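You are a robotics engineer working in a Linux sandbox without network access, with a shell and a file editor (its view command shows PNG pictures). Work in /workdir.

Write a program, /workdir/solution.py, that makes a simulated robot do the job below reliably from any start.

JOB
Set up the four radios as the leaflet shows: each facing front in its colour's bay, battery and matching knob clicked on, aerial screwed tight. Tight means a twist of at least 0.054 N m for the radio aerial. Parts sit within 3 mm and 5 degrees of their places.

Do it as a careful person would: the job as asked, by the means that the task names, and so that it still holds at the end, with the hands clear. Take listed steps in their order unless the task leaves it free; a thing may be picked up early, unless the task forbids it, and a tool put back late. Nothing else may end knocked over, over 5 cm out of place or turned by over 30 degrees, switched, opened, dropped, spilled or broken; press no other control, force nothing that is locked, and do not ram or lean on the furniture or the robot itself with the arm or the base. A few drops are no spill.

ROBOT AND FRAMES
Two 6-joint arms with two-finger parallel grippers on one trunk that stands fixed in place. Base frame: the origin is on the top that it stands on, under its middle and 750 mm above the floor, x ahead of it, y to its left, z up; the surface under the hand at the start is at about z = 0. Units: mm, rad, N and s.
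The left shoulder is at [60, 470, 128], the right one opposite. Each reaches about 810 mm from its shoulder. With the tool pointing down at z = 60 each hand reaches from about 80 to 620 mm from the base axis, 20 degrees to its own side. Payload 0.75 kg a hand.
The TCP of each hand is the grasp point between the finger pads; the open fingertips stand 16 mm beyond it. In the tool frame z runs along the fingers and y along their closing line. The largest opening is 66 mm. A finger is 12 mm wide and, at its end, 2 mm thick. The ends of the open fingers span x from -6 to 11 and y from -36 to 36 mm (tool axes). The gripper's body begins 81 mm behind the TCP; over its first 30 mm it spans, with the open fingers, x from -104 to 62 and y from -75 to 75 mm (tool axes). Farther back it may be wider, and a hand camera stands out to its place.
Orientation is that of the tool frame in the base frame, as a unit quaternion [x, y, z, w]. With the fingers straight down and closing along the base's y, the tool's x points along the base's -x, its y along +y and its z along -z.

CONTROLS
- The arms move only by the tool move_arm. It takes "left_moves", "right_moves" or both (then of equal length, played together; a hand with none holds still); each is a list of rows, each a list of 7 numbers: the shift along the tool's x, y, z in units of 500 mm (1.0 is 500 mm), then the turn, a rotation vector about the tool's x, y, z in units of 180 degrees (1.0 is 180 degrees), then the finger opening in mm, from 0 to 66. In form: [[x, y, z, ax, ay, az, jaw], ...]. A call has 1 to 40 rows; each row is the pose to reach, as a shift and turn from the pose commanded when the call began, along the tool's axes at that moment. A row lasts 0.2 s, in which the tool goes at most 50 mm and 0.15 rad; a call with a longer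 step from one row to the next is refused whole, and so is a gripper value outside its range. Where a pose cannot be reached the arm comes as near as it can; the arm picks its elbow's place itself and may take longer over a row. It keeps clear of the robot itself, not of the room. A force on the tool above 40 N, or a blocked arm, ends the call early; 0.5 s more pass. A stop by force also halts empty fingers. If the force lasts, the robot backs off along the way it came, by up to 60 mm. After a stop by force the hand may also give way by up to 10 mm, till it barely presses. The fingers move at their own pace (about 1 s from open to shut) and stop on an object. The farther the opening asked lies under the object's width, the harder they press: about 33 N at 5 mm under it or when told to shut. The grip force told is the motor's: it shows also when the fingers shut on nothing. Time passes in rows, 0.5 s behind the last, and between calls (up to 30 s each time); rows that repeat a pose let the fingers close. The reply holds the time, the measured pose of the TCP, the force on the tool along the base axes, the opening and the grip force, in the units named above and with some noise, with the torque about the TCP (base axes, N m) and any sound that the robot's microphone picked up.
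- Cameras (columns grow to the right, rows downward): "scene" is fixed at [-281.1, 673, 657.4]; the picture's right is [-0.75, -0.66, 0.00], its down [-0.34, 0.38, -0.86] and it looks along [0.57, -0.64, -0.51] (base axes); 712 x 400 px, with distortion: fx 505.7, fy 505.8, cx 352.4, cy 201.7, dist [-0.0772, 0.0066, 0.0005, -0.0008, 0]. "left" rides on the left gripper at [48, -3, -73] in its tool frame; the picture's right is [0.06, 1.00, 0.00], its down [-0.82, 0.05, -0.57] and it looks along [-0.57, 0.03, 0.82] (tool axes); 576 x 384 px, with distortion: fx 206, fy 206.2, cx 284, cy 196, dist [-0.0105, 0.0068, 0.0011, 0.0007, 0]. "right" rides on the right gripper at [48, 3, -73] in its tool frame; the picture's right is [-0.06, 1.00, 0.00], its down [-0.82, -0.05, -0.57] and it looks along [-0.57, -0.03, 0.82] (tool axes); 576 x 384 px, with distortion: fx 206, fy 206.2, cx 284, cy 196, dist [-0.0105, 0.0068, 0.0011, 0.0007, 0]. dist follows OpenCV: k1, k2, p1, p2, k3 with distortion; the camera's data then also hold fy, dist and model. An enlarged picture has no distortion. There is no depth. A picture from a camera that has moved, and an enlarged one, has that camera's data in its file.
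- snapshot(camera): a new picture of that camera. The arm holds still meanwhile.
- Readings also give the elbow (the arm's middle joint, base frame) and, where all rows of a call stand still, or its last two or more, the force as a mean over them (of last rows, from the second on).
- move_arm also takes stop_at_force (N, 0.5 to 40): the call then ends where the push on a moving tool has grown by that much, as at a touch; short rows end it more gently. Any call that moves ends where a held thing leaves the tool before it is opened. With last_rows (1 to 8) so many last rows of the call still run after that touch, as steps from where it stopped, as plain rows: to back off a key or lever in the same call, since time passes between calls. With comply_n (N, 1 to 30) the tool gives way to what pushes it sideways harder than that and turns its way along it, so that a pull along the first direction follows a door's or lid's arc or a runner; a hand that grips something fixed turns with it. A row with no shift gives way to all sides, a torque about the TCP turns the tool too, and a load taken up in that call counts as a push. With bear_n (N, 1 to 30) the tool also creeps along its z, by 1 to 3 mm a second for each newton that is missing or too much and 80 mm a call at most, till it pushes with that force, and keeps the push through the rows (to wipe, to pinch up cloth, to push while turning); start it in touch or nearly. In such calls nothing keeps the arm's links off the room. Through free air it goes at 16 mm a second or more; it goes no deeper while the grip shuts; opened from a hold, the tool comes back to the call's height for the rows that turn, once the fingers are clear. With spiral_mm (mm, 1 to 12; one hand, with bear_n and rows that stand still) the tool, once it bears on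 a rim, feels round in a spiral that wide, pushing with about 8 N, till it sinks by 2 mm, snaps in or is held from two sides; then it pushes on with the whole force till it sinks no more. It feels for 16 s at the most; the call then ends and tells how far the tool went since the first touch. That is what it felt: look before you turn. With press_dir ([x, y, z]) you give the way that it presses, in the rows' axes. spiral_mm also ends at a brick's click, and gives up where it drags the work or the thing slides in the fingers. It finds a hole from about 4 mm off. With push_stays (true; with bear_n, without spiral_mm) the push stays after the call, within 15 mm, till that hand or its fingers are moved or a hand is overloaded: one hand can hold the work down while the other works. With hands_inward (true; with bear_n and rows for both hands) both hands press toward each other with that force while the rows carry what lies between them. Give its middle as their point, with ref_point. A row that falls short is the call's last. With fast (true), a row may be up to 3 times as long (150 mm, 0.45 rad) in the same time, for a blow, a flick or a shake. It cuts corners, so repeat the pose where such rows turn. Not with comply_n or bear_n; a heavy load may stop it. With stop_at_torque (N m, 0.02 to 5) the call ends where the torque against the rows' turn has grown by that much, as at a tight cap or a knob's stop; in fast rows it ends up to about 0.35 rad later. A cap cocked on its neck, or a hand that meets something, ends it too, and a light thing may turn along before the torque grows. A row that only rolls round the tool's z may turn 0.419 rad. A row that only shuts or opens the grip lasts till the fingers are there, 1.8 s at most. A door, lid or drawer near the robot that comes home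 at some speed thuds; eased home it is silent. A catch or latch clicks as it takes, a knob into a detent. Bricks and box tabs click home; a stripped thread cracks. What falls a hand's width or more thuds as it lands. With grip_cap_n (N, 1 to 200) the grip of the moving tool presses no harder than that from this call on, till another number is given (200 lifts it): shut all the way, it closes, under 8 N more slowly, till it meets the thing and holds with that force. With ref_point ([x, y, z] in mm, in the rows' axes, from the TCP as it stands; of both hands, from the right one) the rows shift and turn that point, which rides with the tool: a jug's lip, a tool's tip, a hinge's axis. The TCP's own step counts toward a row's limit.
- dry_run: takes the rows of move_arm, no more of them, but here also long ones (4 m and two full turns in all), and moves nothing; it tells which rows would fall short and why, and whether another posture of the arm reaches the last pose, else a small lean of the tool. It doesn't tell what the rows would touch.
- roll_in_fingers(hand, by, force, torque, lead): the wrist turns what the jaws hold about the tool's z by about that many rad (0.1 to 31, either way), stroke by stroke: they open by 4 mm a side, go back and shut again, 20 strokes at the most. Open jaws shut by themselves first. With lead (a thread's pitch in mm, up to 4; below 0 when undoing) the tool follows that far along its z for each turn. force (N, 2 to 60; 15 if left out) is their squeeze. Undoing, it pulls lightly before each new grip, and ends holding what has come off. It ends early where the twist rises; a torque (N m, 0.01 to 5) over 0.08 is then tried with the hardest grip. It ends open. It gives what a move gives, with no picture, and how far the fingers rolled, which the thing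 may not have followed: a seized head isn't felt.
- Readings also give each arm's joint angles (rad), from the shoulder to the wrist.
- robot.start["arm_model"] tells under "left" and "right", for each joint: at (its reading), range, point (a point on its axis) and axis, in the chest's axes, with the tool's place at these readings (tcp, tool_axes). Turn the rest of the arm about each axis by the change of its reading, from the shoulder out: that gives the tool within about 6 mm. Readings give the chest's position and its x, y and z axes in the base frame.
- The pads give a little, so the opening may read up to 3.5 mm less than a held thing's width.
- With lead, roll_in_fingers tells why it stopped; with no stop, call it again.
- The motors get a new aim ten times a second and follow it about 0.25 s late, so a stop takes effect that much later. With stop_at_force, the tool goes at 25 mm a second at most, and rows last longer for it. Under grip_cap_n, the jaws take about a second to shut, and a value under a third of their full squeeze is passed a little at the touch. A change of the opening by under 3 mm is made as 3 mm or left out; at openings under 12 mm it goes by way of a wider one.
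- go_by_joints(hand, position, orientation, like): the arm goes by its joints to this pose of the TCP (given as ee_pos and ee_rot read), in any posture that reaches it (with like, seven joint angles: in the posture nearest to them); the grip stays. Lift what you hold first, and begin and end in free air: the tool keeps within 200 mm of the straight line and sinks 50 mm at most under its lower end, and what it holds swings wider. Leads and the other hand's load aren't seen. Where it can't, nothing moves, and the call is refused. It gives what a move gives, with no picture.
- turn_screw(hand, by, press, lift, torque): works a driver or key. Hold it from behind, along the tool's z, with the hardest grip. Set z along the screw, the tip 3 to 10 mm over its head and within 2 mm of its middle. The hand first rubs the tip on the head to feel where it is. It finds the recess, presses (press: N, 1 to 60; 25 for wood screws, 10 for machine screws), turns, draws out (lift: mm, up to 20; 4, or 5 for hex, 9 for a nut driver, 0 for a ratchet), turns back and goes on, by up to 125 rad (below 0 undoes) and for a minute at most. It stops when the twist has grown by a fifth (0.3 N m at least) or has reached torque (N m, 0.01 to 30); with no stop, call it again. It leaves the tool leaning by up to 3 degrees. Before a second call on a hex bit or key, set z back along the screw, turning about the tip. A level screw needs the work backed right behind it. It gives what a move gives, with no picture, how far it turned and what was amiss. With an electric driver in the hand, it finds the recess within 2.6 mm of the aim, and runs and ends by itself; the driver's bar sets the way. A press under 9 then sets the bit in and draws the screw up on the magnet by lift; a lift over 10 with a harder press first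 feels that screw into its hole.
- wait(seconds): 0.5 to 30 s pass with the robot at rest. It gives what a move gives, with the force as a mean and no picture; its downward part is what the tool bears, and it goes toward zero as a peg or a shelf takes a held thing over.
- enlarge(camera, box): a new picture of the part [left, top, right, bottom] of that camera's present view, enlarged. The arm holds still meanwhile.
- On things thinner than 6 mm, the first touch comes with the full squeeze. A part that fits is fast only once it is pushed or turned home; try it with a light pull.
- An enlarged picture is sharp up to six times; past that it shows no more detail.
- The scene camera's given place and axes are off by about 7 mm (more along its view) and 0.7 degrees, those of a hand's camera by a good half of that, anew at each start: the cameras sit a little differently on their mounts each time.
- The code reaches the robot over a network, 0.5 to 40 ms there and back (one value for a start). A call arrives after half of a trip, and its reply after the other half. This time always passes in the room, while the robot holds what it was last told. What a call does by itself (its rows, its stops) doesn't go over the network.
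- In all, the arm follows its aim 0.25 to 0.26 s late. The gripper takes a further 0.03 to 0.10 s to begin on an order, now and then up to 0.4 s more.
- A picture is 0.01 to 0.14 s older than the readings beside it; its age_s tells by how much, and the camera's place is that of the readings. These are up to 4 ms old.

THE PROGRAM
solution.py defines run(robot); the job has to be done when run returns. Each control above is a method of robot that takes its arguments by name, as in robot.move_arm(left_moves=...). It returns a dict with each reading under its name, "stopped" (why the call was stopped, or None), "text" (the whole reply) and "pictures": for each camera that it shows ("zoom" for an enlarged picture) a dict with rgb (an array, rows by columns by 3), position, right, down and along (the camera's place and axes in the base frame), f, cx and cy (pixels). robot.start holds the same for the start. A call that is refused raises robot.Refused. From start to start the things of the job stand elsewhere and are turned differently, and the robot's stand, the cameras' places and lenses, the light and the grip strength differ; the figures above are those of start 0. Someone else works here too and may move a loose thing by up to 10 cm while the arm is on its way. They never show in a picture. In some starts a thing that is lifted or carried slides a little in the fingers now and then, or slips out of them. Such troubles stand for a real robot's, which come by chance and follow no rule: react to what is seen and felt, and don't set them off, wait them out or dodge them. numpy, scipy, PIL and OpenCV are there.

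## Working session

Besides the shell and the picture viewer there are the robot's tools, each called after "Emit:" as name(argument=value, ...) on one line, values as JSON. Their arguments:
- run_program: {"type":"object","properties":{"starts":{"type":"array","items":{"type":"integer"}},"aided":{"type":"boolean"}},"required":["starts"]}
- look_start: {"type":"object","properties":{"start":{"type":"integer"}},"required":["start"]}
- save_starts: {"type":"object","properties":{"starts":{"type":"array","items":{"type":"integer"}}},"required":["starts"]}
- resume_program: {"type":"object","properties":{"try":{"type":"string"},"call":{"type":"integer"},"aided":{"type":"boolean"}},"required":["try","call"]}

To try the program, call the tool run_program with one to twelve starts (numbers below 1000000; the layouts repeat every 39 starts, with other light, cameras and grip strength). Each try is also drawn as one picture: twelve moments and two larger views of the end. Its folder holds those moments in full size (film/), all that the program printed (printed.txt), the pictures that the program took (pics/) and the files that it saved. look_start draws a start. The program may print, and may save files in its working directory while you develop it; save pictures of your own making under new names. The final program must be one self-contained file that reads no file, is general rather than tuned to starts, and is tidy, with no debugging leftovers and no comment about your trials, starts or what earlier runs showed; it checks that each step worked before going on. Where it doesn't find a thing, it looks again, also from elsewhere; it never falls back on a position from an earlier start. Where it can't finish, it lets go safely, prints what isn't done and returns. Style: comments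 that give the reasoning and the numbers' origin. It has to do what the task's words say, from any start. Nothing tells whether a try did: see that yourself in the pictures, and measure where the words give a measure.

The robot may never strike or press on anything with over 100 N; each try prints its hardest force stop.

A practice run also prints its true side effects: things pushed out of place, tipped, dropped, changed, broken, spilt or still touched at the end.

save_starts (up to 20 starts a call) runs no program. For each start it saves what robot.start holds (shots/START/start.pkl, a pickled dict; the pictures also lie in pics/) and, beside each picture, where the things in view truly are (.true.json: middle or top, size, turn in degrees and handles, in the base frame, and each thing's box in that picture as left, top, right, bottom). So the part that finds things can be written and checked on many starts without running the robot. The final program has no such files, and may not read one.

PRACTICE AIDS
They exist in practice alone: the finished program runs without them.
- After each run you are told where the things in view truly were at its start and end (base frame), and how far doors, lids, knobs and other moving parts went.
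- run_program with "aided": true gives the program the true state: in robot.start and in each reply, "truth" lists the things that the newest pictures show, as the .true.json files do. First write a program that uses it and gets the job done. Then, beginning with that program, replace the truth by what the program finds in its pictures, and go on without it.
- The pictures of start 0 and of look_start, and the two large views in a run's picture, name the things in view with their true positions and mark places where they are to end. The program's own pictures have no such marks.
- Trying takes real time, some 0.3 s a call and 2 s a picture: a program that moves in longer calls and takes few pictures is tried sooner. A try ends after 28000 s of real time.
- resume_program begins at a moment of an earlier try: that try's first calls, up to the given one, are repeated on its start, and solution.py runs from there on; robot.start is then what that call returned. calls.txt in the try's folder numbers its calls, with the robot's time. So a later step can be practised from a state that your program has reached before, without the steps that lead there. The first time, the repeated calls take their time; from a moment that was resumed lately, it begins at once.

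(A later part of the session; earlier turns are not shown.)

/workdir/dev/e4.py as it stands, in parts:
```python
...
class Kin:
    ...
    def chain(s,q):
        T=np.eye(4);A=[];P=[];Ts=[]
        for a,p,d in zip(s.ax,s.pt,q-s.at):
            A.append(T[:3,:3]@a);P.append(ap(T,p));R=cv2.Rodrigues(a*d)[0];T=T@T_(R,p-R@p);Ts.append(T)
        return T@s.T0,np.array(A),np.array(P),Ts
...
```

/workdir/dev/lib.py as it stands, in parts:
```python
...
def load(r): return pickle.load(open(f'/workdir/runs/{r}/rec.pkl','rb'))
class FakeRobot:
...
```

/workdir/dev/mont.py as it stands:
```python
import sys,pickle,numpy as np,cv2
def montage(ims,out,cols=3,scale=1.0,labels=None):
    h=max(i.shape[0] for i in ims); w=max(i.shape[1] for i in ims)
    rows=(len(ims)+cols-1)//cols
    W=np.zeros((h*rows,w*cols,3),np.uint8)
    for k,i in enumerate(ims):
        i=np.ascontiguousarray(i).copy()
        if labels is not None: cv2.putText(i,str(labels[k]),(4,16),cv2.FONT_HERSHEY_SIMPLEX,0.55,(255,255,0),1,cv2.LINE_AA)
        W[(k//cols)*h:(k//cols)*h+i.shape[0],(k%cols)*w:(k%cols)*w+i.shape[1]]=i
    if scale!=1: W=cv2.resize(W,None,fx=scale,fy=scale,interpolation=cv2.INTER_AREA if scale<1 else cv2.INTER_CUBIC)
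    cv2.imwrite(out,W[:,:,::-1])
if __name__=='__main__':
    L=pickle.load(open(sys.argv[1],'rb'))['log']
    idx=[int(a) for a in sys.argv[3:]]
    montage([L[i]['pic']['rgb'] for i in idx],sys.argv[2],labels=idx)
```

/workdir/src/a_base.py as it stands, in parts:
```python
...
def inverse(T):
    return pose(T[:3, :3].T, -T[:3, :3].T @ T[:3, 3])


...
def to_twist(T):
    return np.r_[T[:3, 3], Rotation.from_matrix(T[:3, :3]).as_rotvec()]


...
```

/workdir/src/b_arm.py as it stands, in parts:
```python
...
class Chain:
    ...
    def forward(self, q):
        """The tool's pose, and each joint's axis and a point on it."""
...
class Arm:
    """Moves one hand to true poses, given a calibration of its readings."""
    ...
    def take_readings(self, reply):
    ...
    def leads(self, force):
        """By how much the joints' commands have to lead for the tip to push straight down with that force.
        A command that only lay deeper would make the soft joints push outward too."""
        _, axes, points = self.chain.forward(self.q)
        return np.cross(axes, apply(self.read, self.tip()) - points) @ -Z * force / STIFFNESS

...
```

Emit:
run_program(starts=[39,41,44,45,49,50,52,56], aided=true)

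```text
start 39: the program ran to its end; ended at 1073 s after 918 calls; force stops 0; side effects: none; picture: runs/035_start39/film.png
truly, at the start (base frame, mm): radio charger middle [258.0, -42.0, 17.0], turned -96.0 degrees; red crew radio middle [368.0, -425.0, 63.0], turned -90.0 degrees; yellow crew radio middle [364.0, 319.0, 63.0], turned -90.0 degrees; green crew radio middle [383.0, -301.0, 63.0], turned -149.0 degrees; blue crew radio middle [376.0, 210.0, 63.0], turned -2.0 degrees; radio battery middle [298.0, -425.0, 55.0], turned -90.0 degrees; red channel knob middle [220.0, 292.0, 18.0], turned -90.0 degrees; radio aerial middle [224.0, -396.0, 40.0], turned -90.0 degrees; radio battery middle [294.0, 319.0, 55.0], turned -90.0 degrees; yellow channel knob middle [220.0, 172.0, 18.0], turned -90.0 degrees; radio aerial middle [220.0, 348.0, 40.0], turned -90.0 degrees; radio battery middle [298.0, -305.0, 55.0], turned -90.0 degrees; green channel knob middle [222.0, -428.0, 18.0], turned -59.0 degrees; radio aerial middle [224.0, -276.0, 40.0], turned -90.0 degrees; radio battery middle [294.0, 199.0, 55.0], turned -90.0 degrees; blue channel knob middle [224.0, -332.0, 18.0], turned -90.0 degrees
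truly, at the end (base frame, mm): radio charger middle [258.0, -42.0, 17.0], turned -96.0 degrees; red crew radio middle [284.0, 72.0, 66.0], turned -95.0 degrees; yellow crew radio middle [276.0, -5.0, 66.0], turned -95.0 degrees; green crew radio middle [267.0, -82.0, 66.0], turned -95.0 degrees; blue crew radio middle [259.0, -160.0, 66.0], turned -95.0 degrees; radio battery middle [270.0, -161.0, 64.0], turned -95.0 degrees; red channel knob middle [274.0, 60.0, 119.0], turned -51.0 degrees; radio aerial middle [251.0, -147.0, 141.0], turned -92.0 degrees; radio battery middle [296.0, 71.0, 64.0], turned -95.0 degrees; yellow channel knob middle [265.0, -17.0, 119.0], turned -36.0 degrees; radio aerial middle [276.0, 86.0, 141.0], turned -61.0 degrees; radio battery middle [279.0, -84.0, 64.0], turned -96.0 degrees; green channel knob middle [257.0, -95.0, 119.0], turned -95.0 degrees; radio aerial middle [259.0, -69.0, 141.0], turned -135.0 degrees; radio battery middle [287.0, -6.0, 64.0], turned -95.0 degrees; blue channel knob middle [249.0, -173.0, 119.0], turned -141.0 degrees
All four radios are set up.

start 41: the program ran to its end; ended at 1232 s after 932 calls; force stops 0; side effects: none; picture: runs/035_start41/film.png
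truly, at the start (base frame, mm): radio charger middle [246.0, -14.0, 17.0], turned -11.0 degrees; red crew radio middle [367.0, -422.0, 63.0], turned -90.0 degrees; yellow crew radio middle [343.0, 304.0, 63.0], turned 0.0 degrees; green crew radio middle [350.0, -299.0, 63.0], turned 12.0 degrees; blue crew radio middle [329.0, 194.0, 63.0], turned -94.0 degrees; radio battery middle [297.0, -422.0, 55.0], turned -90.0 degrees; red channel knob middle [192.0, 296.0, 18.0], turned -94.0 degrees; radio aerial middle [223.0, -394.0, 40.0], turned -90.0 degrees; radio battery middle [267.0, 319.0, 55.0], turned -94.0 degrees; yellow channel knob middle [184.0, 176.0, 18.0], turned -94.0 degrees; radio aerial middle [196.0, 352.0, 40.0], turned -94.0 degrees; radio battery middle [297.0, -302.0, 55.0], turned -90.0 degrees; green channel knob middle [241.0, -458.0, 18.0], turned 115.0 degrees; radio aerial middle [223.0, -274.0, 40.0], turned -90.0 degrees; radio battery middle [259.0, 199.0, 55.0], turned -94.0 degrees; blue channel knob middle [227.0, -344.0, 18.0], turned 37.0 degrees
truly, at the end (base frame, mm): radio charger middle [245.0, -14.0, 17.0], turned -11.0 degrees; red crew radio middle [133.0, 22.0, 66.0], turned -10.0 degrees; yellow crew radio middle [210.0, 7.0, 66.0], turned -10.0 degrees; green crew radio middle [286.0, -7.0, 66.0], turned -10.0 degrees; blue crew radio middle [363.0, -22.0, 66.0], turned -10.0 degrees; radio battery middle [365.0, -11.0, 64.0], turned -10.0 degrees; red channel knob middle [145.0, 10.0, 119.0], turned 46.0 degrees; radio aerial middle [349.0, -29.0, 141.0], turned -65.0 degrees; radio battery middle [212.0, 18.0, 64.0], turned -10.0 degrees; yellow channel knob middle [222.0, -4.0, 119.0], turned 48.0 degrees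; radio aerial middle [196.0, 1.0, 141.0], turned 37.0 degrees; radio battery middle [288.0, 4.0, 64.0], turned -10.0 degrees; green channel knob middle [298.0, -18.0, 119.0], turned -179.0 degrees; radio aerial middle [272.0, -14.0, 141.0], turned -69.0 degrees; radio battery middle [135.0, 33.0, 64.0], turned -11.0 degrees; blue channel knob middle [375.0, -33.0, 119.0], turned 72.0 degrees
All four radios are set up.

start 44: the program ran to its end; ended at 1185 s after 917 calls; force stops 0; side effects: none; picture: runs/035_start44/film.png
truly, at the start (base frame, mm): radio charger middle [270.0, 2.0, 17.0], turned -114.0 degrees; red crew radio middle [351.0, -381.0, 63.0], turned 56.0 degrees; yellow crew radio middle [354.0, 369.0, 63.0], turned 129.0 degrees; green crew radio middle [352.0, -251.0, 63.0], turned -128.0 degrees; blue crew radio middle [380.0, 271.0, 63.0], turned -36.0 degrees; radio battery middle [297.0, -372.0, 55.0], turned -90.0 degrees; red channel knob middle [235.0, 370.0, 18.0], turned -173.0 degrees; radio aerial middle [223.0, -344.0, 40.0], turned -90.0 degrees; radio battery middle [297.0, 372.0, 55.0], turned -90.0 degrees; yellow channel knob middle [223.0, 224.0, 18.0], turned -90.0 degrees; radio aerial middle [223.0, 400.0, 40.0], turned -90.0 degrees; radio battery middle [297.0, -252.0, 55.0], turned -90.0 degrees; green channel knob middle [223.0, -400.0, 18.0], turned -90.0 degrees; radio aerial middle [223.0, -224.0, 40.0], turned -90.0 degrees; radio battery middle [297.0, 252.0, 55.0], turned -90.0 degrees; blue channel knob middle [223.0, -280.0, 18.0], turned -90.0 degrees
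truly, at the end (base frame, mm): radio charger middle [270.0, 2.0, 17.0], turned -114.0 degrees; red crew radio middle [330.0, 103.0, 66.0], turned -113.0 degrees; yellow crew radio middle [298.0, 32.0, 66.0], turned -113.0 degrees; green crew radio middle [267.0, -39.0, 66.0], turned -113.0 degrees; blue crew radio middle [235.0, -111.0, 66.0], turned -113.0 degrees; radio battery middle [245.0, -115.0, 64.0], turned -113.0 degrees; red channel knob middle [317.0, 94.0, 119.0], turned 58.0 degrees; radio aerial middle [232.0, -96.0, 141.0], turned -155.0 degrees; radio battery middle [341.0, 99.0, 64.0], turned -113.0 degrees; yellow channel knob middle [285.0, 23.0, 119.0], turned -53.0 degrees; radio aerial middle [327.0, 118.0, 141.0], turned -94.0 degrees; radio battery middle [277.0, -44.0, 64.0], turned -114.0 degrees; green channel knob middle [253.0, -48.0, 120.0], turned -119.0 degrees; radio aerial middle [263.0, -24.0, 141.0], turned -170.0 degrees; radio battery middle [309.0, 27.0, 64.0], turned -113.0 degrees; blue channel knob middle [221.0, -120.0, 119.0], turned -159.0 degrees
All four radios are set up.

start 45: the program ran to its end; ended at 2453 s after 1286 calls; force stops 0; side effects: none; picture: runs/035_start45/film.png
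truly, at the start (base frame, mm): radio charger middle [234.0, 45.0, 17.0], turned -32.0 degrees; red crew radio middle [355.0, -311.0, 63.0], turned 73.0 degrees; yellow crew radio middle [353.0, 408.0, 63.0], turned 2.0 degrees; green crew radio middle [372.0, -204.0, 63.0], turned -91.0 degrees; blue crew radio middle [358.0, 299.0, 63.0], turned -88.0 degrees; radio battery middle [299.0, -322.0, 55.0], turned -91.0 degrees; red channel knob middle [210.0, 385.0, 18.0], turned -88.0 degrees; radio aerial middle [226.0, -292.0, 40.0], turned -91.0 degrees; radio battery middle [283.0, 416.0, 55.0], turned -88.0 degrees; radio aerial middle [208.0, 441.0, 40.0], turned -88.0 degrees; radio battery middle [302.0, -202.0, 55.0], turned -91.0 degrees; radio aerial middle [229.0, -172.0, 40.0], turned -91.0 degrees; radio battery middle [287.0, 296.0, 55.0], turned -88.0 degrees; crew radio leaflet middle [535.0, 50.0, 133.0], turned -90.0 degrees; crew radio parts board middle [299.0, -262.0, 12.0], turned -91.0 degrees; crew radio parts board middle [283.0, 356.0, 12.0], turned -88.0 degrees
truly, at the end (base frame, mm): radio charger middle [235.0, 45.0, 17.0], turned -32.0 degrees; red crew radio middle [142.0, 119.0, 66.0], turned -31.0 degrees; yellow crew radio middle [209.0, 78.0, 66.0], turned -31.0 degrees; green crew radio middle [275.0, 36.0, 66.0], turned -32.0 degrees; blue crew radio middle [341.0, -5.0, 66.0], turned -31.0 degrees; radio battery middle [347.0, 5.0, 64.0], turned -31.0 degrees; red channel knob middle [149.0, 104.0, 119.0], turned 16.0 degrees; radio aerial middle [326.0, -6.0, 141.0], turned -73.0 degrees; radio battery middle [148.0, 128.0, 64.0], turned -31.0 degrees; yellow channel knob middle [216.0, 63.0, 119.0], turned 137.0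 degrees; radio aerial middle [127.0, 117.0, 141.0], turned -12.0 degrees; radio battery middle [281.0, 46.0, 64.0], turned -31.0 degrees; radio aerial middle [259.0, 35.0, 141.0], turned -89.0 degrees; radio battery middle [215.0, 87.0, 78.0], turned -31.0 degrees; radio aerial middle [194.0, 76.0, 141.0], turned 21.0 degrees; crew radio parts board middle [283.0, 356.0, 12.0], turned -88.0 degrees
the battery could not be fitted; the battery is not where it was; the battery was not found
Not done: yellow radio's battery

start 49: the program ran to its end; ended at 1225 s after 892 calls; force stops 0; side effects: none; picture: runs/035_start49/film.png
truly, at the start (base frame, mm): radio charger middle [240.0, 63.0, 17.0], turned 155.0 degrees; red crew radio middle [373.0, -309.0, 63.0], turned -88.0 degrees; yellow crew radio middle [351.0, 415.0, 63.0], turned -90.0 degrees; green crew radio middle [368.0, -189.0, 63.0], turned -88.0 degrees; blue crew radio middle [336.0, 304.0, 63.0], turned -69.0 degrees; radio battery middle [303.0, -312.0, 55.0], turned -88.0 degrees; red channel knob middle [207.0, 386.0, 18.0], turned -90.0 degrees; radio aerial middle [228.0, -287.0, 40.0], turned -88.0 degrees; radio battery middle [280.0, 414.0, 55.0], turned -90.0 degrees; radio aerial middle [206.0, 442.0, 40.0], turned -90.0 degrees; radio battery middle [298.0, -192.0, 55.0], turned -88.0 degrees; green channel knob middle [230.0, -343.0, 18.0], turned -88.0 degrees; radio aerial middle [223.0, -167.0, 40.0], turned -88.0 degrees; radio battery middle [281.0, 294.0, 55.0], turned -90.0 degrees; radio aerial middle [207.0, 322.0, 40.0], turned -90.0 degrees; crew radio parts board middle [299.0, -252.0, 12.0], turned -88.0 degrees
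truly, at the end (base frame, mm): radio charger middle [240.0, 63.0, 17.0], turned 155.0 degrees; red crew radio middle [341.0, 1.0, 66.0], turned 156.0 degrees; yellow crew radio middle [270.0, 34.0, 66.0], turned 155.0 degrees; green crew radio middle [199.0, 66.0, 66.0], turned 156.0 degrees; blue crew radio middle [128.0, 99.0, 66.0], turned 156.0 degrees; radio battery middle [266.0, 24.0, 64.0], turned 155.0 degrees; red channel knob middle [332.0, 15.0, 119.0], turned -159.0 degrees; radio aerial middle [286.0, 37.0, 141.0], turned 94.0 degrees; radio battery middle [195.0, 56.0, 64.0], turned 156.0 degrees; yellow channel knob middle [262.0, 48.0, 119.0], turned -144.0 degrees; radio aerial middle [214.0, 70.0, 141.0], turned 176.0 degrees; radio battery middle [336.0, -9.0, 64.0], turned 156.0 degrees; green channel knob middle [191.0, 80.0, 119.0], turned 95.0 degrees; radio aerial middle [356.0, 4.0, 141.0], turned 123.0 degrees; radio battery middle [124.0, 89.0, 64.0], turned 156.0 degrees; blue channel knob middle [119.0, 113.0, 119.0], turned 134.0 degrees
All four radios are set up.

start 50: the program ran to its end; ended at 1305 s after 990 calls; force stops 0; side effects: none; picture: runs/035_start50/film.png
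truly, at the start (base frame, mm): radio charger middle [242.0, -51.0, 17.0], turned 90.0 degrees; red crew radio middle [352.0, -417.0, 63.0], turned -91.0 degrees; yellow crew radio middle [367.0, 322.0, 63.0], turned -90.0 degrees; green crew radio middle [359.0, -320.0, 63.0], turned 172.0 degrees; blue crew radio middle [367.0, 202.0, 63.0], turned -90.0 degrees; radio battery middle [281.0, -415.0, 55.0], turned -91.0 degrees; red channel knob middle [223.0, 294.0, 18.0], turned -90.0 degrees; radio aerial middle [208.0, -385.0, 40.0], turned -91.0 degrees; radio battery middle [297.0, 322.0, 55.0], turned -90.0 degrees; yellow channel knob middle [223.0, 174.0, 18.0], turned -90.0 degrees; radio aerial middle [223.0, 350.0, 40.0], turned -90.0 degrees; radio battery middle [284.0, -295.0, 55.0], turned -91.0 degrees; green channel knob middle [217.0, -423.0, 18.0], turned 164.0 degrees; radio aerial middle [211.0, -265.0, 40.0], turned -91.0 degrees; radio battery middle [297.0, 202.0, 55.0], turned -90.0 degrees; blue channel knob middle [210.0, -321.0, 18.0], turned -91.0 degrees
truly, at the end (base frame, mm): radio charger middle [242.0, -51.0, 17.0], turned 90.0 degrees; red crew radio middle [227.0, -168.0, 66.0], turned 91.0 degrees; yellow crew radio middle [228.0, -90.0, 66.0], turned 91.0 degrees; green crew radio middle [228.0, -12.0, 66.0], turned 90.0 degrees; blue crew radio middle [229.0, 66.0, 66.0], turned 91.0 degrees; radio battery middle [216.0, -90.0, 64.0], turned 90.0 degrees; red channel knob middle [236.0, -155.0, 119.0], turned -45.0 degrees; radio aerial middle [237.0, -102.0, 141.0], turned 62.0 degrees; radio battery middle [216.0, -12.0, 64.0], turned 90.0 degrees; yellow channel knob middle [236.0, -76.0, 119.0], turned -45.0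 degrees; radio aerial middle [237.0, -25.0, 141.0], turned 140.0 degrees; radio battery middle [216.0, -168.0, 64.0], turned 91.0 degrees; green channel knob middle [237.0, 1.0, 119.0], turned -30.0 degrees; radio aerial middle [236.0, -181.0, 141.0], turned 48.0 degrees; radio battery middle [217.0, 66.0, 64.0], turned 91.0 degrees; blue channel knob middle [237.0, 80.0, 119.0], turned -138.0 degrees
All four radios are set up.

start 52: the program ran to its end; ended at 1731 s after 1139 calls; force stops 0; side effects: none; picture: runs/035_start52/film.png
truly, at the start (base frame, mm): radio charger middle [237.0, 70.0, 17.0], turned 27.0 degrees; red crew radio middle [332.0, -302.0, 63.0], turned 120.0 degrees; yellow crew radio middle [383.0, 412.0, 63.0], turned -153.0 degrees; green crew radio middle [337.0, -202.0, 63.0], turned -93.0 degrees; blue crew radio middle [383.0, 320.0, 63.0], turned -33.0 degrees; radio battery middle [261.0, -318.0, 55.0], turned -93.0 degrees; red channel knob middle [209.0, 377.0, 18.0], turned -55.0 degrees; radio aerial middle [189.0, -286.0, 40.0], turned -93.0 degrees; radio battery middle [297.0, 422.0, 55.0], turned -90.0 degrees; yellow channel knob middle [223.0, 274.0, 18.0], turned -90.0 degrees; radio aerial middle [223.0, 450.0, 40.0], turned -90.0 degrees; radio battery middle [267.0, -198.0, 55.0], turned -93.0 degrees; green channel knob middle [177.0, -321.0, 18.0], turned -153.0 degrees; radio aerial middle [195.0, -167.0, 40.0], turned -93.0 degrees; radio battery middle [297.0, 302.0, 55.0], turned -90.0 degrees; blue channel knob middle [192.0, -223.0, 18.0], turned -93.0 degrees
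truly, at the end (base frame, mm): radio charger middle [237.0, 70.0, 17.0], turned 27.0 degrees; red crew radio middle [126.0, 30.0, 66.0], turned 28.0 degrees; yellow crew radio middle [195.0, 65.0, 66.0], turned 27.0 degrees; green crew radio middle [265.0, 100.0, 66.0], turned 28.0 degrees; blue crew radio middle [335.0, 135.0, 66.0], turned 28.0 degrees; radio battery middle [190.0, 75.0, 64.0], turned 27.0 degrees; red channel knob middle [142.0, 28.0, 119.0], turned 113.0 degrees; radio aerial middle [188.0, 51.0, 141.0], turned -29.0 degrees; radio battery middle [260.0, 110.0, 64.0], turned 28.0 degrees; yellow channel knob middle [212.0, 63.0, 119.0], turned 53.0 degrees; radio aerial middle [258.0, 86.0, 141.0], turned 15.0 degrees; radio battery middle [121.0, 40.0, 64.0], turned 28.0 degrees; green channel knob middle [281.0, 98.0, 119.0], turned 21.0 degrees; radio aerial middle [119.0, 16.0, 141.0], turned -46.0 degrees; radio battery middle [330.0, 145.0, 64.0], turned 28.0 degrees; blue channel knob middle [351.0, 133.0, 119.0], turned 92.0 degrees
All four radios are set up.

start 56: the program ran to its end; ended at 1108 s after 853 calls; force stops 0; side effects: none; picture: runs/035_start56/film.png
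truly, at the start (base frame, mm): radio charger middle [245.0, 60.0, 17.0], turned -143.0 degrees; red crew radio middle [322.0, -319.0, 63.0], turned -97.0 degrees; yellow crew radio middle [377.0, 423.0, 63.0], turned -88.0 degrees; green crew radio middle [336.0, -200.0, 63.0], turned -97.0 degrees; blue crew radio middle [381.0, 303.0, 63.0], turned -88.0 degrees; radio battery middle [253.0, -311.0, 55.0], turned -97.0 degrees; red channel knob middle [234.0, 391.0, 18.0], turned -88.0 degrees; radio aerial middle [183.0, -274.0, 40.0], turned -97.0 degrees; radio battery middle [307.0, 421.0, 55.0], turned -88.0 degrees; yellow channel knob middle [251.0, 252.0, 18.0], turned 44.0 degrees; radio battery middle [267.0, -191.0, 55.0], turned -97.0 degrees; green channel knob middle [176.0, -330.0, 18.0], turned -97.0 degrees; radio aerial middle [197.0, -155.0, 40.0], turned -97.0 degrees; radio battery middle [311.0, 301.0, 55.0], turned -88.0 degrees; blue channel knob middle [190.0, -211.0, 18.0], turned -97.0 degrees; radio aerial middle [236.0, 327.0, 40.0], turned -88.0 degrees
truly, at the end (base frame, mm): radio charger middle [245.0, 60.0, 17.0], turned -143.0 degrees; red crew radio middle [347.0, 119.0, 66.0], turned -142.0 degrees; yellow crew radio middle [285.0, 72.0, 66.0], turned -142.0 degrees; green crew radio middle [222.0, 26.0, 66.0], turned -142.0 degrees; blue crew radio middle [160.0, -21.0, 66.0], turned -142.0 degrees; radio battery middle [167.0, -30.0, 64.0], turned -143.0 degrees; red channel knob middle [331.0, 118.0, 119.0], turned -96.0 degrees; radio aerial middle [164.0, -6.0, 141.0], turned 158.0 degrees; radio battery middle [354.0, 110.0, 64.0], turned -142.0 degrees; yellow channel knob middle [269.0, 71.0, 119.0], turned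 36.0 degrees; radio aerial middle [352.0, 134.0, 141.0], turned -122.0 degrees; radio battery middle [229.0, 17.0, 64.0], turned -142.0 degrees; green channel knob middle [206.0, 24.0, 119.0], turned 166.0 degrees; radio aerial middle [227.0, 40.0, 141.0], turned 157.0 degrees; radio battery middle [292.0, 63.0, 64.0], turned -142.0 degrees; blue channel knob middle [144.0, -22.0, 119.0], turned 151.0 degrees
All four radios are set up.
```

```bash
cd /workdir; python dev/events.py 035 22
```

```text
== 035_start39 done 16 spirals 3 pushes 8 calls 918
   843 MOVED red channel knob [274.  60. 120.] -> [274.  64. 121.] yaw -52.0 tilt 3
   885 MOVED yellow channel knob [264. -17. 120.] -> [268. -18. 119.] yaw -36.0 tilt 1
== 035_start41 done 16 spirals 9 pushes 8 calls 932
   82 picked False right red radio w 65.9 None
   133 SLID green crew radio 8 at [283.  -5. 188.] tilt 1
   385 picked False left battery w 65.1 None
   409 picked False left battery w 65.1 None
   697 MOVED green channel knob [299. -18. 120.] -> [299. -14. 120.] yaw -180.0 tilt 3
   777 MOVED blue channel knob [376. -32. 119.] -> [372. -31. 122.] yaw 71.0 tilt 2
   859 MOVED yellow channel knob [222.  -5. 119.] -> [220.   0. 121.] yaw 47.0 tilt 2
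== 035_start44 done 16 spirals 3 pushes 8 calls 917
   209 MISHAP the blue radio is not where it was __init__ pick
   230 FOUND AGAIN blue radio [396.6 265.5 62.2] tilt 0 yaw -36 buried 0.0
   230 IDENT 4 views merit 0.75 [396.5 265.5 63.6] tilt 0
   527 !! move_arm ['heard: pop']
== 035_start45 done 15 spirals 6 pushes 8 calls 1286
   438 MISHAP the battery is not where it was __init__ secure
   461 IDENT 4 views merit 0.34 [247.8 114.8 29.4] tilt 98
   470 IDENT 3 views merit 0.35 [199.4 148.3 66.4] tilt 39
   479 IDENT 4 views merit 0.30 [352.5 44.1 36.4] tilt 108
   497 IDENT 4 views merit 0.45 [319.9 73.7 27.2] tilt 94
   507 IDENT 3 views merit 0.29 [201.9 141.4 44.4] tilt 79
   518 IDENT 4 views merit 0.31 [259.8 101.7 36.9] tilt 66
   533 IDENT 1 views merit 0.59 [-64.9 55.8 78. ] tilt 122
   544 IDENT 3 views merit 0.31 [160.5 41. 56.9] tilt 22
   556 IDENT 3 views merit 0.40 [210.6 1.7 61.4] tilt 45
   572 IDENT 3 views merit 0.38 [292.3 -67.7 80.5] tilt 28
   582 IDENT 4 views merit 0.35 [244. -34.6 54.1] tilt 108
   586 IDENT 2 views merit 0.47 [420.9 -21. 50.6] tilt 62
   612 IDENT 3 views merit 0.37 [191.3 14.2 60.9] tilt 29
   623 IDENT 4 views merit 0.36 [ 255.3 -132.8 59.4] tilt 29
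   635 IDENT 3 views merit 0.43 [141.2 42.3 79.1] tilt 23
   653 IDENT 4 views merit 0.31 [237.3 219.2 30.5] tilt 85
   666 IDENT 3 views merit 0.29 [175.1 375.5 29.8] tilt 93
   683 IDENT 3 views merit 0.50 [236.6 484.4 24.2] tilt 90
   712 IDENT 3 views merit 0.47 [246.4 485.8 67.1] tilt 10
   724 IDENT 4 views merit 0.18 [-79.8 262.1 43.4] tilt 112
   739 IDENT 3 views merit 0.28 [-56.5 364.9 12.4] tilt 94
== 035_start49 done 16 spirals 10 pushes 8 calls 892
   80 SLID red crew radio 6 at [335.  -3. 187.] tilt 7
   666 MOVED radio battery [336.  -9.  66.] -> [337.  -9.  70.] yaw 155.0 tilt 0
   666 MOVED red crew radio [340.   1.  66.] -> [341.   2.  71.] yaw 155.0 tilt 0
   674 MOVED red crew radio [342.   2.  81.] -> [341.   2.  77.] yaw 155.0 tilt 0
   706 MOVED yellow crew radio [271.  34.  83.] -> [270.  34.  75.] yaw 156.0 tilt 0
   713 MOVED yellow channel knob [261.  49. 119.] -> [262.  45. 120.] yaw -144.0 tilt 1
== 035_start50 done 16 spirals 4 pushes 8 calls 990
   780 MOVED red channel knob [ 237. -153.  119.] -> [ 235. -157.  120.] yaw -45.0 tilt 2
   955 MOVED blue crew radio [230.  66.  66.] -> [230.  64.  70.] yaw 90.0 tilt 2
== 035_start52 done 16 spirals 13 pushes 8 calls 1139
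   72 SLID red crew radio 8 at [127.  30. 182.] tilt 1
   108 SLID green crew radio 8 at [337. -34. 190.] tilt 2
   308 !! move_arm ['stopped in row 6 (right hand): the held thing left the tool; the commanded pose is now the measured one']
   308 MISHAP the battery is not where it was __init__ dropped
   308 MOVED blue channel knob [ 192. -223.   18.] -> [ 195. -218.   18.] yaw -90.0 tilt 0
   308 MOVED radio aerial [ 189. -286.   40.] -> [ 184. -286.   41.] yaw -93.0 tilt 13
   308 MOVED radio battery [ 267. -198.   55.] -> [ 206. -233.   36.] yaw 73.0 tilt 88
   309 MOVED radio battery [ 206. -233.   36.] -> [ 197. -240.   28.] yaw 97.0 tilt 90
   336 FOUND AGAIN battery [ 198.5 -236.2 28.6] tilt 91 yaw 98 buried 0.0
   336 IDENT 4 views merit 0.79 [ 198.5 -236.2 28.6] tilt 91
   337 TURN battery right merit 13.0 open 59 pick z [ 7.2 3.8 -5.8] x up 0.70 goal [325. -45. 0.] tilt 0 z [ 0. 6.5 -7.6]
   358 MISHAP the battery is not where it was __init__ turn_up
   381 FOUND AGAIN battery [ 198.6 -235.5 29.7] tilt 90 yaw 98 buried 0.0
   381 IDENT 4 views merit 0.84 [ 198.6 -235.5 29.7] tilt 90
   382 TURN battery right merit 12.1 open 66 pick z [ 5.9 4. -7. ] x up 0.58 goal [325. -45. 0.] tilt 0 z [ 0. 7.7 -6.4]
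   406 MOVED radio battery [ 206. -233.   36.] -> [ 197. -239.   53.] yaw 97.0 tilt 90
   408 MOVED radio battery [ 268. -201.  187.] -> [ 196. -239.  159.] yaw 97.0 tilt 90
   409 MOVED radio battery [ 196. -239.  159.] -> [ 195. -239.  220.] yaw 97.0 tilt 90
   472 MOVED yellow crew radio [196.  64.  66.] -> [196.  66.  73.] yaw 27.0 tilt 0
   491 SLID radio battery 7 at [327. -36.  65.] tilt 2
   645 MOVED green channel knob [325. -22.  12.] -> [272. -37.   9.] yaw -152.0 tilt 0
   646 MISHAP the green knob is not where it was __init__ pick
== 035_start56 done 16 spirals 7 pushes 8 calls 853
```

```bash
cd /workdir; grep -n "install battery yellow" -A75 runs/035_start45/log.txt | grep -v "not allowed" | cut -c1-200 | head -70; grep -n "install green knob" -A32 runs/035_start44/log.txt | cut -c1-200 | tail -14
```

```text
167:[391] install battery yellow radio
168-[394]     sight 81 battery  sup 0.96 n 111 d [ 0.6 -0.3  2.2  0.   0.1 -0.6]
169-[401]     glide [-0.8 -0.2 -0.4] [ 0.4 -0.2  0. ] [ 0.7 -1.1  0.9]
170-[404]     sight 82 battery held sup 0.86 n 138 d [ 0.1 -0.6  0.2  0.2  0.  -0. ]
171-[404]   picked True left battery w 51.0 [ 2.6  0.1 86.3]
172-[408]     sight 83 battery held sup 0.81 n 138 d [-0.1  0.3  0.2  0.   0.   0.1]
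173-[409]     sight 84 yellow radio  sup 1.00 n 47 d [ 0.5 -0.6  0.8  0.   0.   0. ]
174-[409]    rel [  1.    7.5 103.4  -0.1   0.2]
175-[411]     sight 85 battery held sup 0.83 n 138 d [ 0.  0.  0.  0. -0.  0.]
176-[412]     sight 86 yellow radio  sup 0.98 n 42 d [ 0.  -0.1  0.5  0.   0.   0.2]
177-[412]    rel [ 1.   5.6 56.1  0.3 -0.5]
178-[416]     glide [ 0.6  0.1 -0.6] [-0.3  0.5 -0.3] [ 0.3 -0.5  0.7]
179-[417]     sight 87 battery held sup 0.81 n 138 d [-0.  0. -0.  0.  0. -0.]
180-[418]     sight 88 yellow radio  sup 1.00 n 45 d [ 0.   0.1  0.   0.   0.  -0.1]
181-[418]    rel [-0.5 -0.1 45.5  0.5 -0.3]
182-[423]     glide [ 0.8  0.9 -1.1] [-0.4  0.7  0.2] [-1.9 -2.2  1.4]
183-[424]      press 6 {} tip [225.6  84.5  34.8] F [ 0.8 -1.7  3. ] w 51.0 t 506.3
184-[425]     sight 89 battery held sup 0.87 n 109 d [-0.2  2.4 -0.2  1.8  0.2 -0.2]
185-[426]     sight 90 yellow radio  sup 0.95 n 100 d [ 0.3 -0.1  0.3 -0.1  0.1 -0. ]
186-[426]    rel [-0.6  1.1 15.7  2.5 -0.3]
187-[431]      push [ -0.3  -1.  -12.7] [ 0.1 -0.   0.1] steps 5 Fmax 24 lat 3 F [-2.2  1.1 10.4] False
188-[437]     sight 91 yellow radio  sup 0.98 n 168 d [-0.1 -0.1  0.   0.1  0.1  0.2]
189-[438]     sight 92 battery  sup 0.55 n 71 d [ 3.1  4.8  0.6 -0.1 -0.  -0.1]
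190-[438]   MISHAP the battery is not where it was __init__ secure
191-[461]   IDENT 4 views merit 0.34 [247.8 114.8  29.4] tilt 98
194-[470]   IDENT 3 views merit 0.35 [199.4 148.3  66.4] tilt 39
195-[479]   IDENT 4 views merit 0.30 [352.5  44.1  36.4] tilt 108
196-[497]   IDENT 4 views merit 0.45 [319.9  73.7  27.2] tilt 94
200-[507]   IDENT 3 views merit 0.29 [201.9 141.4  44.4] tilt 79
203-[518]   IDENT 4 views merit 0.31 [259.8 101.7  36.9] tilt 66
204-[533]   IDENT 1 views merit 0.59 [-64.9  55.8  78. ] tilt 122
207-[544]   IDENT 3 views merit 0.31 [160.5  41.   56.9] tilt 22
211-[556]   IDENT 3 views merit 0.40 [210.6   1.7  61.4] tilt 45
212-[572]   IDENT 3 views merit 0.38 [292.3 -67.7  80.5] tilt 28
213-[582]   IDENT 4 views merit 0.35 [244.  -34.6  54.1] tilt 108
214-[586]   IDENT 2 views merit 0.47 [420.9 -21.   50.6] tilt 62
222-[612]   IDENT 3 views merit 0.37 [191.3  14.2  60.9] tilt 29
223-[623]   IDENT 4 views merit 0.36 [ 255.3 -132.8   59.4] tilt 29
226-[635]   IDENT 3 views merit 0.43 [141.2  42.3  79.1] tilt 23
227-[653]   IDENT 4 views merit 0.31 [237.3 219.2  30.5] tilt 85
232-[666]   IDENT 3 views merit 0.29 [175.1 375.5  29.8] tilt 93
241-[683]   IDENT 3 views merit 0.50 [236.6 484.4  24.2] tilt 90
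219-[527]   !! move_arm ['heard: pop']
220-[530]   done green knob [0. 0. 0. 0. 0. 0.]
221-[530] install blue knob blue radio
222-[533]     sight 103 blue knob  sup 0.95 n 79 d [ 1.3  0.8  0.8 -0.1 -0.  -0. ]
223-[540]     glide [ 0.6  0.2 -0.5] [-0.  -0.  -0.2] [ 1.  -0.3  1.5]
224-[543]     sight 104 blue knob held sup 0.75 n 79 d [-0.2 -0.3  0.  -0.1  0.1  0. ]
225-[543]   picked True right blue knob w 16.2 [ 2.1 -0.1 19. ]
226-[547]     sight 105 blue knob held sup 0.82 n 79 d [ 0.   0.   0.  -0.1  0.1 -0. ]
227-[548]     sight 106 blue radio  sup 0.94 n 156 d [ 0.   1.4 -0.3  0.1  0.3  0. ]
228-[548]    rel [-0.   0.4 28.2 -0.4 -0.5]
229-[552]     glide [-0.4  0.1  0.6] [ 0.4  0.8 -0.1] [0.6 0.2 1.1]
230-[553]     sight 107 blue knob held sup 0.80 n 79 d [-0.  -0.   0.  -0.   0.1  0. ]
231-[554]     sight 108 blue radio  sup 0.88 n 136 d [-0.1 -0.1  0.3 -0.  -0.   0. ]
232-[554]    rel [ 0.   0.6 16.6  0.8 -0.3]
```

```bash
cd /workdir; grep -n "install green knob" -A22 runs/035_start44/log.txt | cut -c1-200 | head -22; cd dev; python tr.py 035_start44 512 531 knob,crew 40; cat tr.py
```

```text
200:[488] install green knob green radio
201-[494]     sight 95 green knob  sup 1.00 n 78 d [ 1.2 -0.   1.1 -0.  -0.   0. ]
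202-[501]     glide [-0.6  0.  -0. ] [-0.3 -0.2 -0. ] [-1.   0.1  1.3]
203-[504]     sight 96 green knob held sup 0.68 n 79 d [ 0.2 -0.   0.   0.   0.1 -0. ]
204-[504]   picked True right green knob w 16.2 [ 2.7 -0.  19.1]
205-[508]     sight 97 green knob held sup 0.70 n 79 d [ 0.1 -0.   0.  -0.   0.1  0. ]
206-[509]     sight 98 green radio  sup 0.91 n 142 d [-0.1  1.7 -0.4 -0.   0.2  0.7]
207-[509]    rel [-0.7 -0.6 23.7 -0.7 -0.7]
208-[511]     glide [ 0.2  0.  -0.6] [ 0.2 -0.2  0.5] [3.2 4.5 0.9]
209-[512]     sight 99 green knob held sup 0.73 n 79 d [-0.   0.   0.  -0.   0.1  0. ]
210-[513]     sight 100 green radio  sup 0.90 n 135 d [ 0.3 -0.  -0.  -0.   0.  -0. ]
211-[513]    rel [-0.4 -0.1 18.1 -0.4 -0.1]
212-[518]     glide [-0.3  0.2 -1.3] [-0.2 -0.4 -0.2] [0.6 0.2 1.2]
213-[519]      press 6 {} tip [266.5 -52.3 111.1] F [-0.6 -0.1 11.6] w 16.2 t 667.4
214-[520]     sight 101 green knob held sup 0.78 n 79 d [-0.   0.   0.   0.1  0.1  0. ]
215-[521]     sight 102 green radio  sup 0.84 n 118 d [-0.2 -0.   0.   0.1 -0.1  0. ]
216-[521]    rel [-0.1  0.4  0.7  0.   1. ]
217-[524]   !! move_arm ['heard: snap']
218-[526]      push [0.  0.5 3. ] [-0.2  0.  -0. ] steps 5 Fmax 25 lat 3 F [ 0.7 -0.9 12.6] True
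219-[527]   !! move_arm ['heard: pop']
220-[530]   done green knob [0. 0. 0. 0. 0. 0.]
221-[530] install blue knob blue radio
513 1r dz -3 jaw 0  [256. -55. 146.] w 16.2 F [2.4, 3.8, 1.6] [('r', 267, -39, 66, -114, 0), ('k', 252, -47, 134, -115, 0)]
514 1r dz -3 jaw 0  [256. -56. 145.] w 16.2 F [1.7, 3.5, 0.6] [('r', 267, -39, 66, -114, 0), ('k', 252, -47, 132, -115, 0)]
515 1r dz -4 jaw 0  [257. -56. 142.] w 16.2 F [2.1, 4.5, 0.0] [('r', 267, -39, 66, -114, 0), ('k', 253, -47, 130, -115, 1)]
516 1r dz -18 jaw 0  [256. -56. 139.] w 16.2 F [-0.1, -0.8, 0.3] [('r', 267, -39, 66, -114, 0), ('k', 253, -48, 127, -115, 0)]
517 1r dz -4 jaw 0  [257. -56. 136.] w 16.2 F [0.6, 0.2, 1.2] [('r', 267, -39, 66, -114, 0), ('k', 253, -48, 124, -115, 0)]
518 12r dz -0 jaw 0 {'bear_n': 6} [257. -56. 132.] w 16.2 F [-0.6, -0.1, 11.6] [('r', 267, -39, 65, -114, 0), ('k', 253, -47, 120, -115, 1)]
519 enlarge [('r', 267, -39, 65, -114, 0), ('k', 253, -47, 120, -115, 1)]
520 enlarge [('r', 267, -39, 65, -114, 0), ('k', 253, -47, 120, -115, 1)]
521 1r dz -2 jaw 0  [256. -56. 132.] w 16.2 F [-1.1, -3.1, 9.8] [('r', 267, -39, 65, -114, 0), ('k', 253, -47, 120, -115, 1)]
522 1r dz -7 jaw 0  [256. -56. 132.] w 16.2 F [0.7, 0.4, 15.5] [('r', 267, -39, 65, -114, 0), ('k', 253, -47, 120, -115, 0)]
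523 1r dz -8 jaw 0  [256. -56. 131.] w 16.2 F [-0.5, -1.0, 19.5] [('r', 267, -39, 65, -114, 0), ('k', 253, -48, 119, -115, 0)]
524 1r dz -8 jaw 0  [256. -56. 128.] w 15.9 F [-0.9, 0.1, 25.3] [('r', 266, -39, 65, -114, 0), ('k', 252, -48, 119, -115, 0)]
525 1r dz 21 jaw 0  [256. -56. 128.] w 15.9 F [0.7, -0.9, 12.6] [('r', 266, -39, 66, -114, 0), ('k', 253, -48, 119, -115, 0)]
526 1r dz 26 jaw 0  [258. -53. 133.] w 15.9 F [-0.6, -1.6, -2.3] [('r', 267, -38, 67, -114, 2), ('k', 254, -44, 123, -115, 1)]
527 2r dz -0 jaw 30  [258. -52. 133.] w 29.9 F [0.0, 0.8, -0.6] [('r', 266, -40, 66, -114, 0), ('k', 253, -48, 120, -118, 0)]
528 5r dz 40 jaw 30  [258. -52. 168.] w 29.9 F [1.0, -0.2, -1.9] [('r', 266, -40, 66, -114, 0), ('k', 253, -48, 120, -118, 0)]
529 2r dz -0 jaw 66  [258. -52. 172.] w 66.1 F [0.8, -0.2, -2.0] [('r', 266, -40, 66, -114, 0), ('k', 253, -48, 120, -118, 0)]
530 16r dz -3 jaw 66  [ 220. -282.  165.] w 66.1 F [1.8, 1.9, 1.3] [('k', 223, -280, 18, -90, 0)]
# truth of things matching a word near the hand, call by call
from lib import *
run,a,b,word=sys.argv[1],int(sys.argv[2]),int(sys.argv[3]),sys.argv[4]
st,log,notes=load(run);p=None
for i in range(a,b):
    n,k,r=log[i]
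    if n=='move_arm':
        side='left' if 'left_moves' in k else 'right';p=np.array(r[side+'_ee_pos']);rows=k[side+'_moves']
        h=f"{len(rows)}r dz {-rows[-1][2]*500:.0f} jaw {rows[-1][6]:.0f} { {x:y for x,y in k.items() if 'moves' not in x} or ''} {p.round(0)} w {r[side+'_gripper_width']} F {r[side+'_wrist_force']}"
    else: h=n
    if p is None: continue
    T=[t for t in r.get('truth') or [] if any(w in t['name'] for w in word.split(',')) and np.linalg.norm((t['centre']-p)[:2])<(float(sys.argv[5]) if len(sys.argv)>5 else 45)]
    print(i,h,[(t['name'].split()[-1][0],*map(int,t['centre']),int(t['yaw']),t.get('tilt')) for t in T])
```

```bash
cd /workdir; grep "^\[6[4-7][0-9]\]" runs/035_start49/log.txt | cut -c1-200 ; cd dev; python tr.py 035_start49 655 680 aerial,crew 60;  python tr.py 035_start45 420 438 battery,crew 40
```

```text
[640]     sight 134 aerial  sup 0.99 n 93 d [ 0.7 -0.5  2.3  0.1  0.   0. ]
[643]      centred [ 0.8  0.7 16.4]
[645]      roll 5.7 -> 5.69 F [-2.6 -4.4  0.4] Tq 0.0 w 12.5 g 32.8
[649]     sight 135 aerial  sup 0.98 n 94 d [-0.4  0.4 -0.4  0.2 -0.   0. ]
[650]      centred [ 1.5 -0.5 13.5]
[652]      roll 5.72 -> 5.72 F [ 3.6  6.5 -0.7] Tq 0.05 w 12.5 g 32.9
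[655]     sight 136 aerial  sup 0.99 n 94 d [-0.2 -0.7 -0.9  0.2 -0.1  0. ]
[657]      centred [ 0.9  0.3 15.9]
[659]      roll 5.71 -> 5.7 F [-0.5 -1.  -2.9] Tq 0.05 w 12.5 g 33.3
[662]     sight 137 aerial  sup 1.00 n 94 d [-0.4 -0.8 -1.3  0.2 -0.1  0. ]
[663]      centred [ 1.9 -0.  14. ]
[665]   !! move_arm ['stopped in row 10 (right hand): the torque grew by the amount asked; the commanded pose is now the measured one']
[665]      roll 5.72 -> 1.34 F [3.2 5.6 8.8] Tq -0.09 w 12.5 g 32.7
[668]     sight 138 aerial  sup 0.97 n 94 d [ 0.4  0.3  0.2 -0.2 -0.1  0. ]
[671]      centred [ 1.   0.  18.1]
[673]   !! move_arm ['stopped in row 3 (right hand): the torque grew by the amount asked; the commanded pose is now the measured one']
[673]      roll 4.39 -> 0.08 F [3.1 5.1 8.9] Tq -0.15 w 12.5 g 32.6
[678]     sight 139 aerial  sup 1.00 n 94 d [ 0.5  0.5 -0.1 -0.1 -0.   0. ]
[678]   done aerial [ 0.6 -0.9 -0.2  0.3 -0.3 -0. ]
[678] install aerial yellow radio
655 1r dz -5 jaw 22  [354.   2. 146.] w 22.6 F [4.3, 6.2, 0.7] [('r', 341, 1, 66, 155, 0), ('a', 356, 4, 142, 165, 0)]
656 1r dz 5 jaw 22  [354.   2. 150.] w 22.6 F [-0.5, -1.1, -1.0] [('r', 341, 1, 66, 155, 0), ('a', 356, 4, 142, 165, 0)]
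657 2r dz -0 jaw 0  [355.   1. 156.] w 12.5 F [-0.8, -2.4, 0.3] [('r', 342, 1, 66, 155, 0), ('a', 357, 4, 143, 165, 0)]
658 39r dz -0 jaw 0 {'stop_at_torque': 0.08} [354.   0. 159.] w 12.5 F [-0.5, -1.0, -2.9] [('r', 341, 1, 69, 155, 1), ('a', 355, 3, 145, -161, 1)]
659 2r dz -0 jaw 22  [354.   0. 159.] w 22.2 F [-1.1, -1.5, -1.2] [('r', 342, 2, 66, 155, 0), ('a', 357, 5, 141, -162, 0)]
660 15r dz -0 jaw 22  [355.   0. 158.] w 22.2 F [3.2, 4.4, 2.3] [('r', 342, 2, 66, 155, 0), ('a', 357, 5, 141, -162, 0)]
661 enlarge [('r', 342, 2, 66, 155, 0), ('a', 357, 5, 141, -162, 0)]
662 1r dz -24 jaw 22  [355.   2. 147.] w 22.2 F [-3.7, -6.1, -1.7] [('r', 342, 2, 66, 155, 0), ('a', 357, 5, 141, -162, 0)]
663 2r dz -0 jaw 0  [355.   2. 147.] w 12.5 F [-0.7, -0.7, 2.6] [('r', 342, 2, 66, 155, 0), ('a', 357, 5, 141, -162, 0)]
664 39r dz -0 jaw 0 {'stop_at_torque': 0.08} [354.   3. 146.] w 12.5 F [3.2, 5.6, 8.8] [('r', 341, 2, 66, 155, 0), ('a', 356, 4, 141, 122, 0)]
665 1r dz 23 jaw 0  [355.   3. 152.] w 12.5 F [-1.9, -3.4, -4.3] [('r', 341, 2, 71, 155, 0), ('a', 356, 4, 147, 122, 0)]
666 2r dz -0 jaw 22  [355.   4. 155.] w 22.6 F [-0.7, -1.4, -1.7] [('r', 341, 1, 66, 156, 0), ('a', 356, 5, 141, 123, 0)]
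667 enlarge [('r', 341, 1, 66, 156, 0), ('a', 356, 5, 141, 123, 0)]
668 1r dz -13 jaw 22  [354.   3. 156.] w 22.6 F [1.5, 2.0, 0.7] [('r', 341, 1, 66, 156, 0), ('a', 356, 5, 141, 123, 0)]
669 1r dz -6 jaw 22  [356.   2. 157.] w 22.6 F [-2.6, -2.8, -1.0] [('r', 341, 1, 66, 156, 0), ('a', 356, 5, 141, 123, 0)]
670 1r dz -7 jaw 22  [355.   3. 152.] w 22.6 F [-2.7, -4.5, -1.2] [('r', 341, 1, 66, 156, 0), ('a', 356, 5, 141, 123, 0)]
671 2r dz -0 jaw 0  [355.   3. 151.] w 12.5 F [1.1, 2.6, 6.5] [('r', 341, 2, 66, 156, 0), ('a', 356, 5, 141, 123, 0)]
672 30r dz -0 jaw 0 {'stop_at_torque': 0.08} [355.   3. 151.] w 12.5 F [3.1, 5.1, 8.9] [('r', 341, 2, 66, 155, 0), ('a', 356, 5, 141, 123, 0)]
673 1r dz 23 jaw 0  [355.   3. 162.] w 12.9 F [-2.5, -2.2, -4.2] [('r', 341, 2, 77, 155, 0), ('a', 356, 5, 153, 123, 0)]
674 2r dz -0 jaw 27  [356.   4. 163.] w 26.5 F [2.2, 3.5, 0.8] [('r', 341, 1, 66, 156, 0), ('a', 356, 4, 141, 123, 0)]
675 8r dz 65 jaw 27  [354.   2. 224.] w 26.5 F [0.3, -0.5, -2.6] [('r', 341, 1, 66, 156, 0), ('a', 356, 4, 141, 123, 0)]
676 2r dz -0 jaw 66  [353.   1. 227.] w 65.5 F [-0.7, -0.9, -2.1] [('r', 341, 1, 66, 156, 0), ('a', 356, 4, 141, 123, 0)]
677 enlarge [('r', 341, 1, 66, 156, 0), ('a', 356, 4, 141, 123, 0)]
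678 17r dz 36 jaw 66  [ 228. -292.  211.] w 65.5 F [1.2, 1.3, 1.2] [('a', 228, -287, 40, -88, 0)]
679 7r dz -109 jaw 66  [ 226. -286.  110.] w 65.5 F [-0.3, 0.6, 0.9] [('a', 228, -287, 40, -88, 0)]
420 1r dz -3 jaw 0  [215.  84. 140.] w 51.0 F [0.3, -1.7, 1.2] [('r', 209, 78, 66, -32, 0), ('b', 215, 89, 100, -31, 0)]
421 1r dz -3 jaw 0  [216.  84. 139.] w 51.0 F [0.4, -1.2, 2.0] [('r', 209, 78, 66, -32, 0), ('b', 216, 88, 99, -31, 0)]
422 1r dz -4 jaw 0  [214.  83. 136.] w 51.0 F [-1.9, -2.2, 1.4] [('r', 209, 78, 66, -32, 0), ('b', 215, 88, 96, -32, 1)]
423 12r dz -0 jaw 0 {'bear_n': 6} [214.  83. 120.] w 51.0 F [0.8, -1.7, 3.0] [('r', 209, 78, 66, -32, 0), ('b', 215, 87, 80, -32, 1)]
424 enlarge [('r', 209, 78, 66, -32, 0), ('b', 215, 87, 80, -32, 1)]
425 enlarge [('r', 209, 78, 66, -32, 0), ('b', 215, 87, 80, -32, 1)]
426 1r dz -2 jaw 0  [216.  85. 117.] w 51.0 F [-1.9, 0.0, 13.3] [('r', 209, 78, 65, -32, 0), ('b', 216, 89, 77, -32, 2)]
427 1r dz -3 jaw 0  [216.  85. 117.] w 51.0 F [-2.4, 2.2, 15.5] [('r', 209, 78, 65, -32, 0), ('b', 216, 89, 77, -32, 2)]
428 1r dz -6 jaw 0  [216.  86. 117.] w 51.0 F [-2.5, 0.4, 16.9] [('r', 209, 78, 66, -32, 0), ('b', 216, 89, 77, -32, 2)]
429 1r dz -6 jaw 0  [217.  86. 117.] w 51.0 F [-1.0, -1.4, 24.0] [('r', 209, 78, 66, -32, 0), ('b', 216, 89, 77, -32, 2)]
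430 1r dz 15 jaw 0  [217.  86. 117.] w 51.0 F [-2.2, 1.1, 10.4] [('r', 209, 78, 66, -32, 0), ('b', 216, 89, 77, -32, 2)]
431 1r dz 18 jaw 0  [217.  86. 117.] w 51.0 F [-3.0, 2.8, -0.4] [('r', 210, 78, 66, -32, 1), ('b', 216, 89, 77, -32, 2)]
432 2r dz -0 jaw 65  [219.  85. 117.] w 65.1 F [-0.6, 0.5, -0.5] [('r', 209, 77, 66, -32, 0), ('b', 215, 87, 77, -32, 0)]
433 6r dz 52 jaw 65  [221.  85. 166.] w 65.1 F [0.0, -0.3, -1.9] [('r', 209, 77, 66, -32, 0), ('b', 215, 87, 77, -32, 0)]
434 2r dz -0 jaw 66  [221.  85. 167.] w 65.1 F [-0.7, -0.2, -1.7] [('r', 209, 77, 66, -32, 0), ('b', 215, 87, 77, -32, 0)]
435 35r dz -13 jaw 66  [220.  88. 166.] w 65.1 F [-1.7, 2.8, -1.8] [('r', 209, 77, 66, -32, 0), ('b', 215, 87, 77, -32, 0)]
436 enlarge [('r', 209, 77, 66, -32, 0), ('b', 215, 87, 77, -32, 0)]
437 enlarge [('r', 209, 77, 66, -32, 0), ('b', 215, 87, 77, -32, 0)]
```

```bash
cd /workdir; python dev/events.py 035_start52 60 | tail -n +23; grep -c "pop" runs/0[23]*/log.txt | grep -v ":0"; grep -h -o "heard: [a-z, ]*" runs/0[23]*/log.txt | sort | uniq -c; cd dev; cat > es.py <<'E'
from lib import *
rows=[]
for d in sorted(glob.glob('/workdir/runs/035*')+glob.glob('/workdir/runs/030*')):
    st,log,_=load(os.path.basename(d));arms={s:Arm(FakeRobot(st),s) for s in('left','right')};out=[]
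    last={}
    for i,(n,k,r) in enumerate(log):
        if n!='move_arm': continue
        s='left' if 'left_moves' in k else 'right';R=k[s+'_moves'];p=last.get(s);last[s]=r
        if p is None or len(R)!=1 or len(k)>1: continue
        F0=p[s+'_wrist_force'][2];a=arms[s];a.take_readings(p)
        if F0<=4 or R[0][2]>=0: continue
        T=a.chain.forward(a.q-a.leads(F0-2))[0];pred=-to_twist(inverse(a.read)@T)[2]
        if abs(pred+R[0][2]*500)>0.12*pred+.3: continue
        dz=r[s+'_ee_pos'][2]-p[s+'_ee_pos'][2];dF=F0-r[s+'_wrist_force'][2]
        out.append((F0,pred,dz,dF,dF/(F0-2)/max(.05,1-dz/pred)))
    o=np.array(out);print(d[-11:],len(o),'F0 med %.1f max %.1f | rise med %.1f max %.1f | K ratio'%(np.median(o[:,0]),o[:,0].max(),np.median(o[:,2]),o[:,2].max()),np.quantile(o[:,4],[.1,.5,.9]))
E
python es.py
```

```text
   646 MISHAP the green knob is not where it was __init__ pick
   647 MOVED green channel knob [272. -37.   9.] -> [268. -38.   9.] yaw -152.0 tilt 0
   666 FOUND AGAIN green knob [266.8 -33.6 8.5] tilt 0 yaw -8 buried 0.0
   666 IDENT 4 views merit 0.90 [266.8 -33.7 9.8] tilt 0
   910 MOVED red crew radio [126.  30.  66.] -> [125.  30.  70.] yaw 27.0 tilt 1
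   980 MOVED yellow channel knob [212.  63. 119.] -> [211.  67. 120.] yaw 53.0 tilt 2
runs/035_start44/log.txt:1
      1 heard: pop
    272 heard: snap
      9 heard: thud
      4 heard: thud, thudTraceback (most recent call last):
  File "/workdir/dev/es.py", line 16, in <module>
    o=np.array(out);print(d[-11:],len(o),'F0 med %.1f max %.1f | rise med %.1f max %.1f | K ratio'%(np.median(o[:,0]),o[:,0].max(),np.median(o[:,2]),o[:,2].max()),np.quantile(o[:,4],[.1,.5,.9]))
                                                                                                              ~^^^^^
IndexError: too many indices for array: array is 1-dimensional, but 2 were indexed
```

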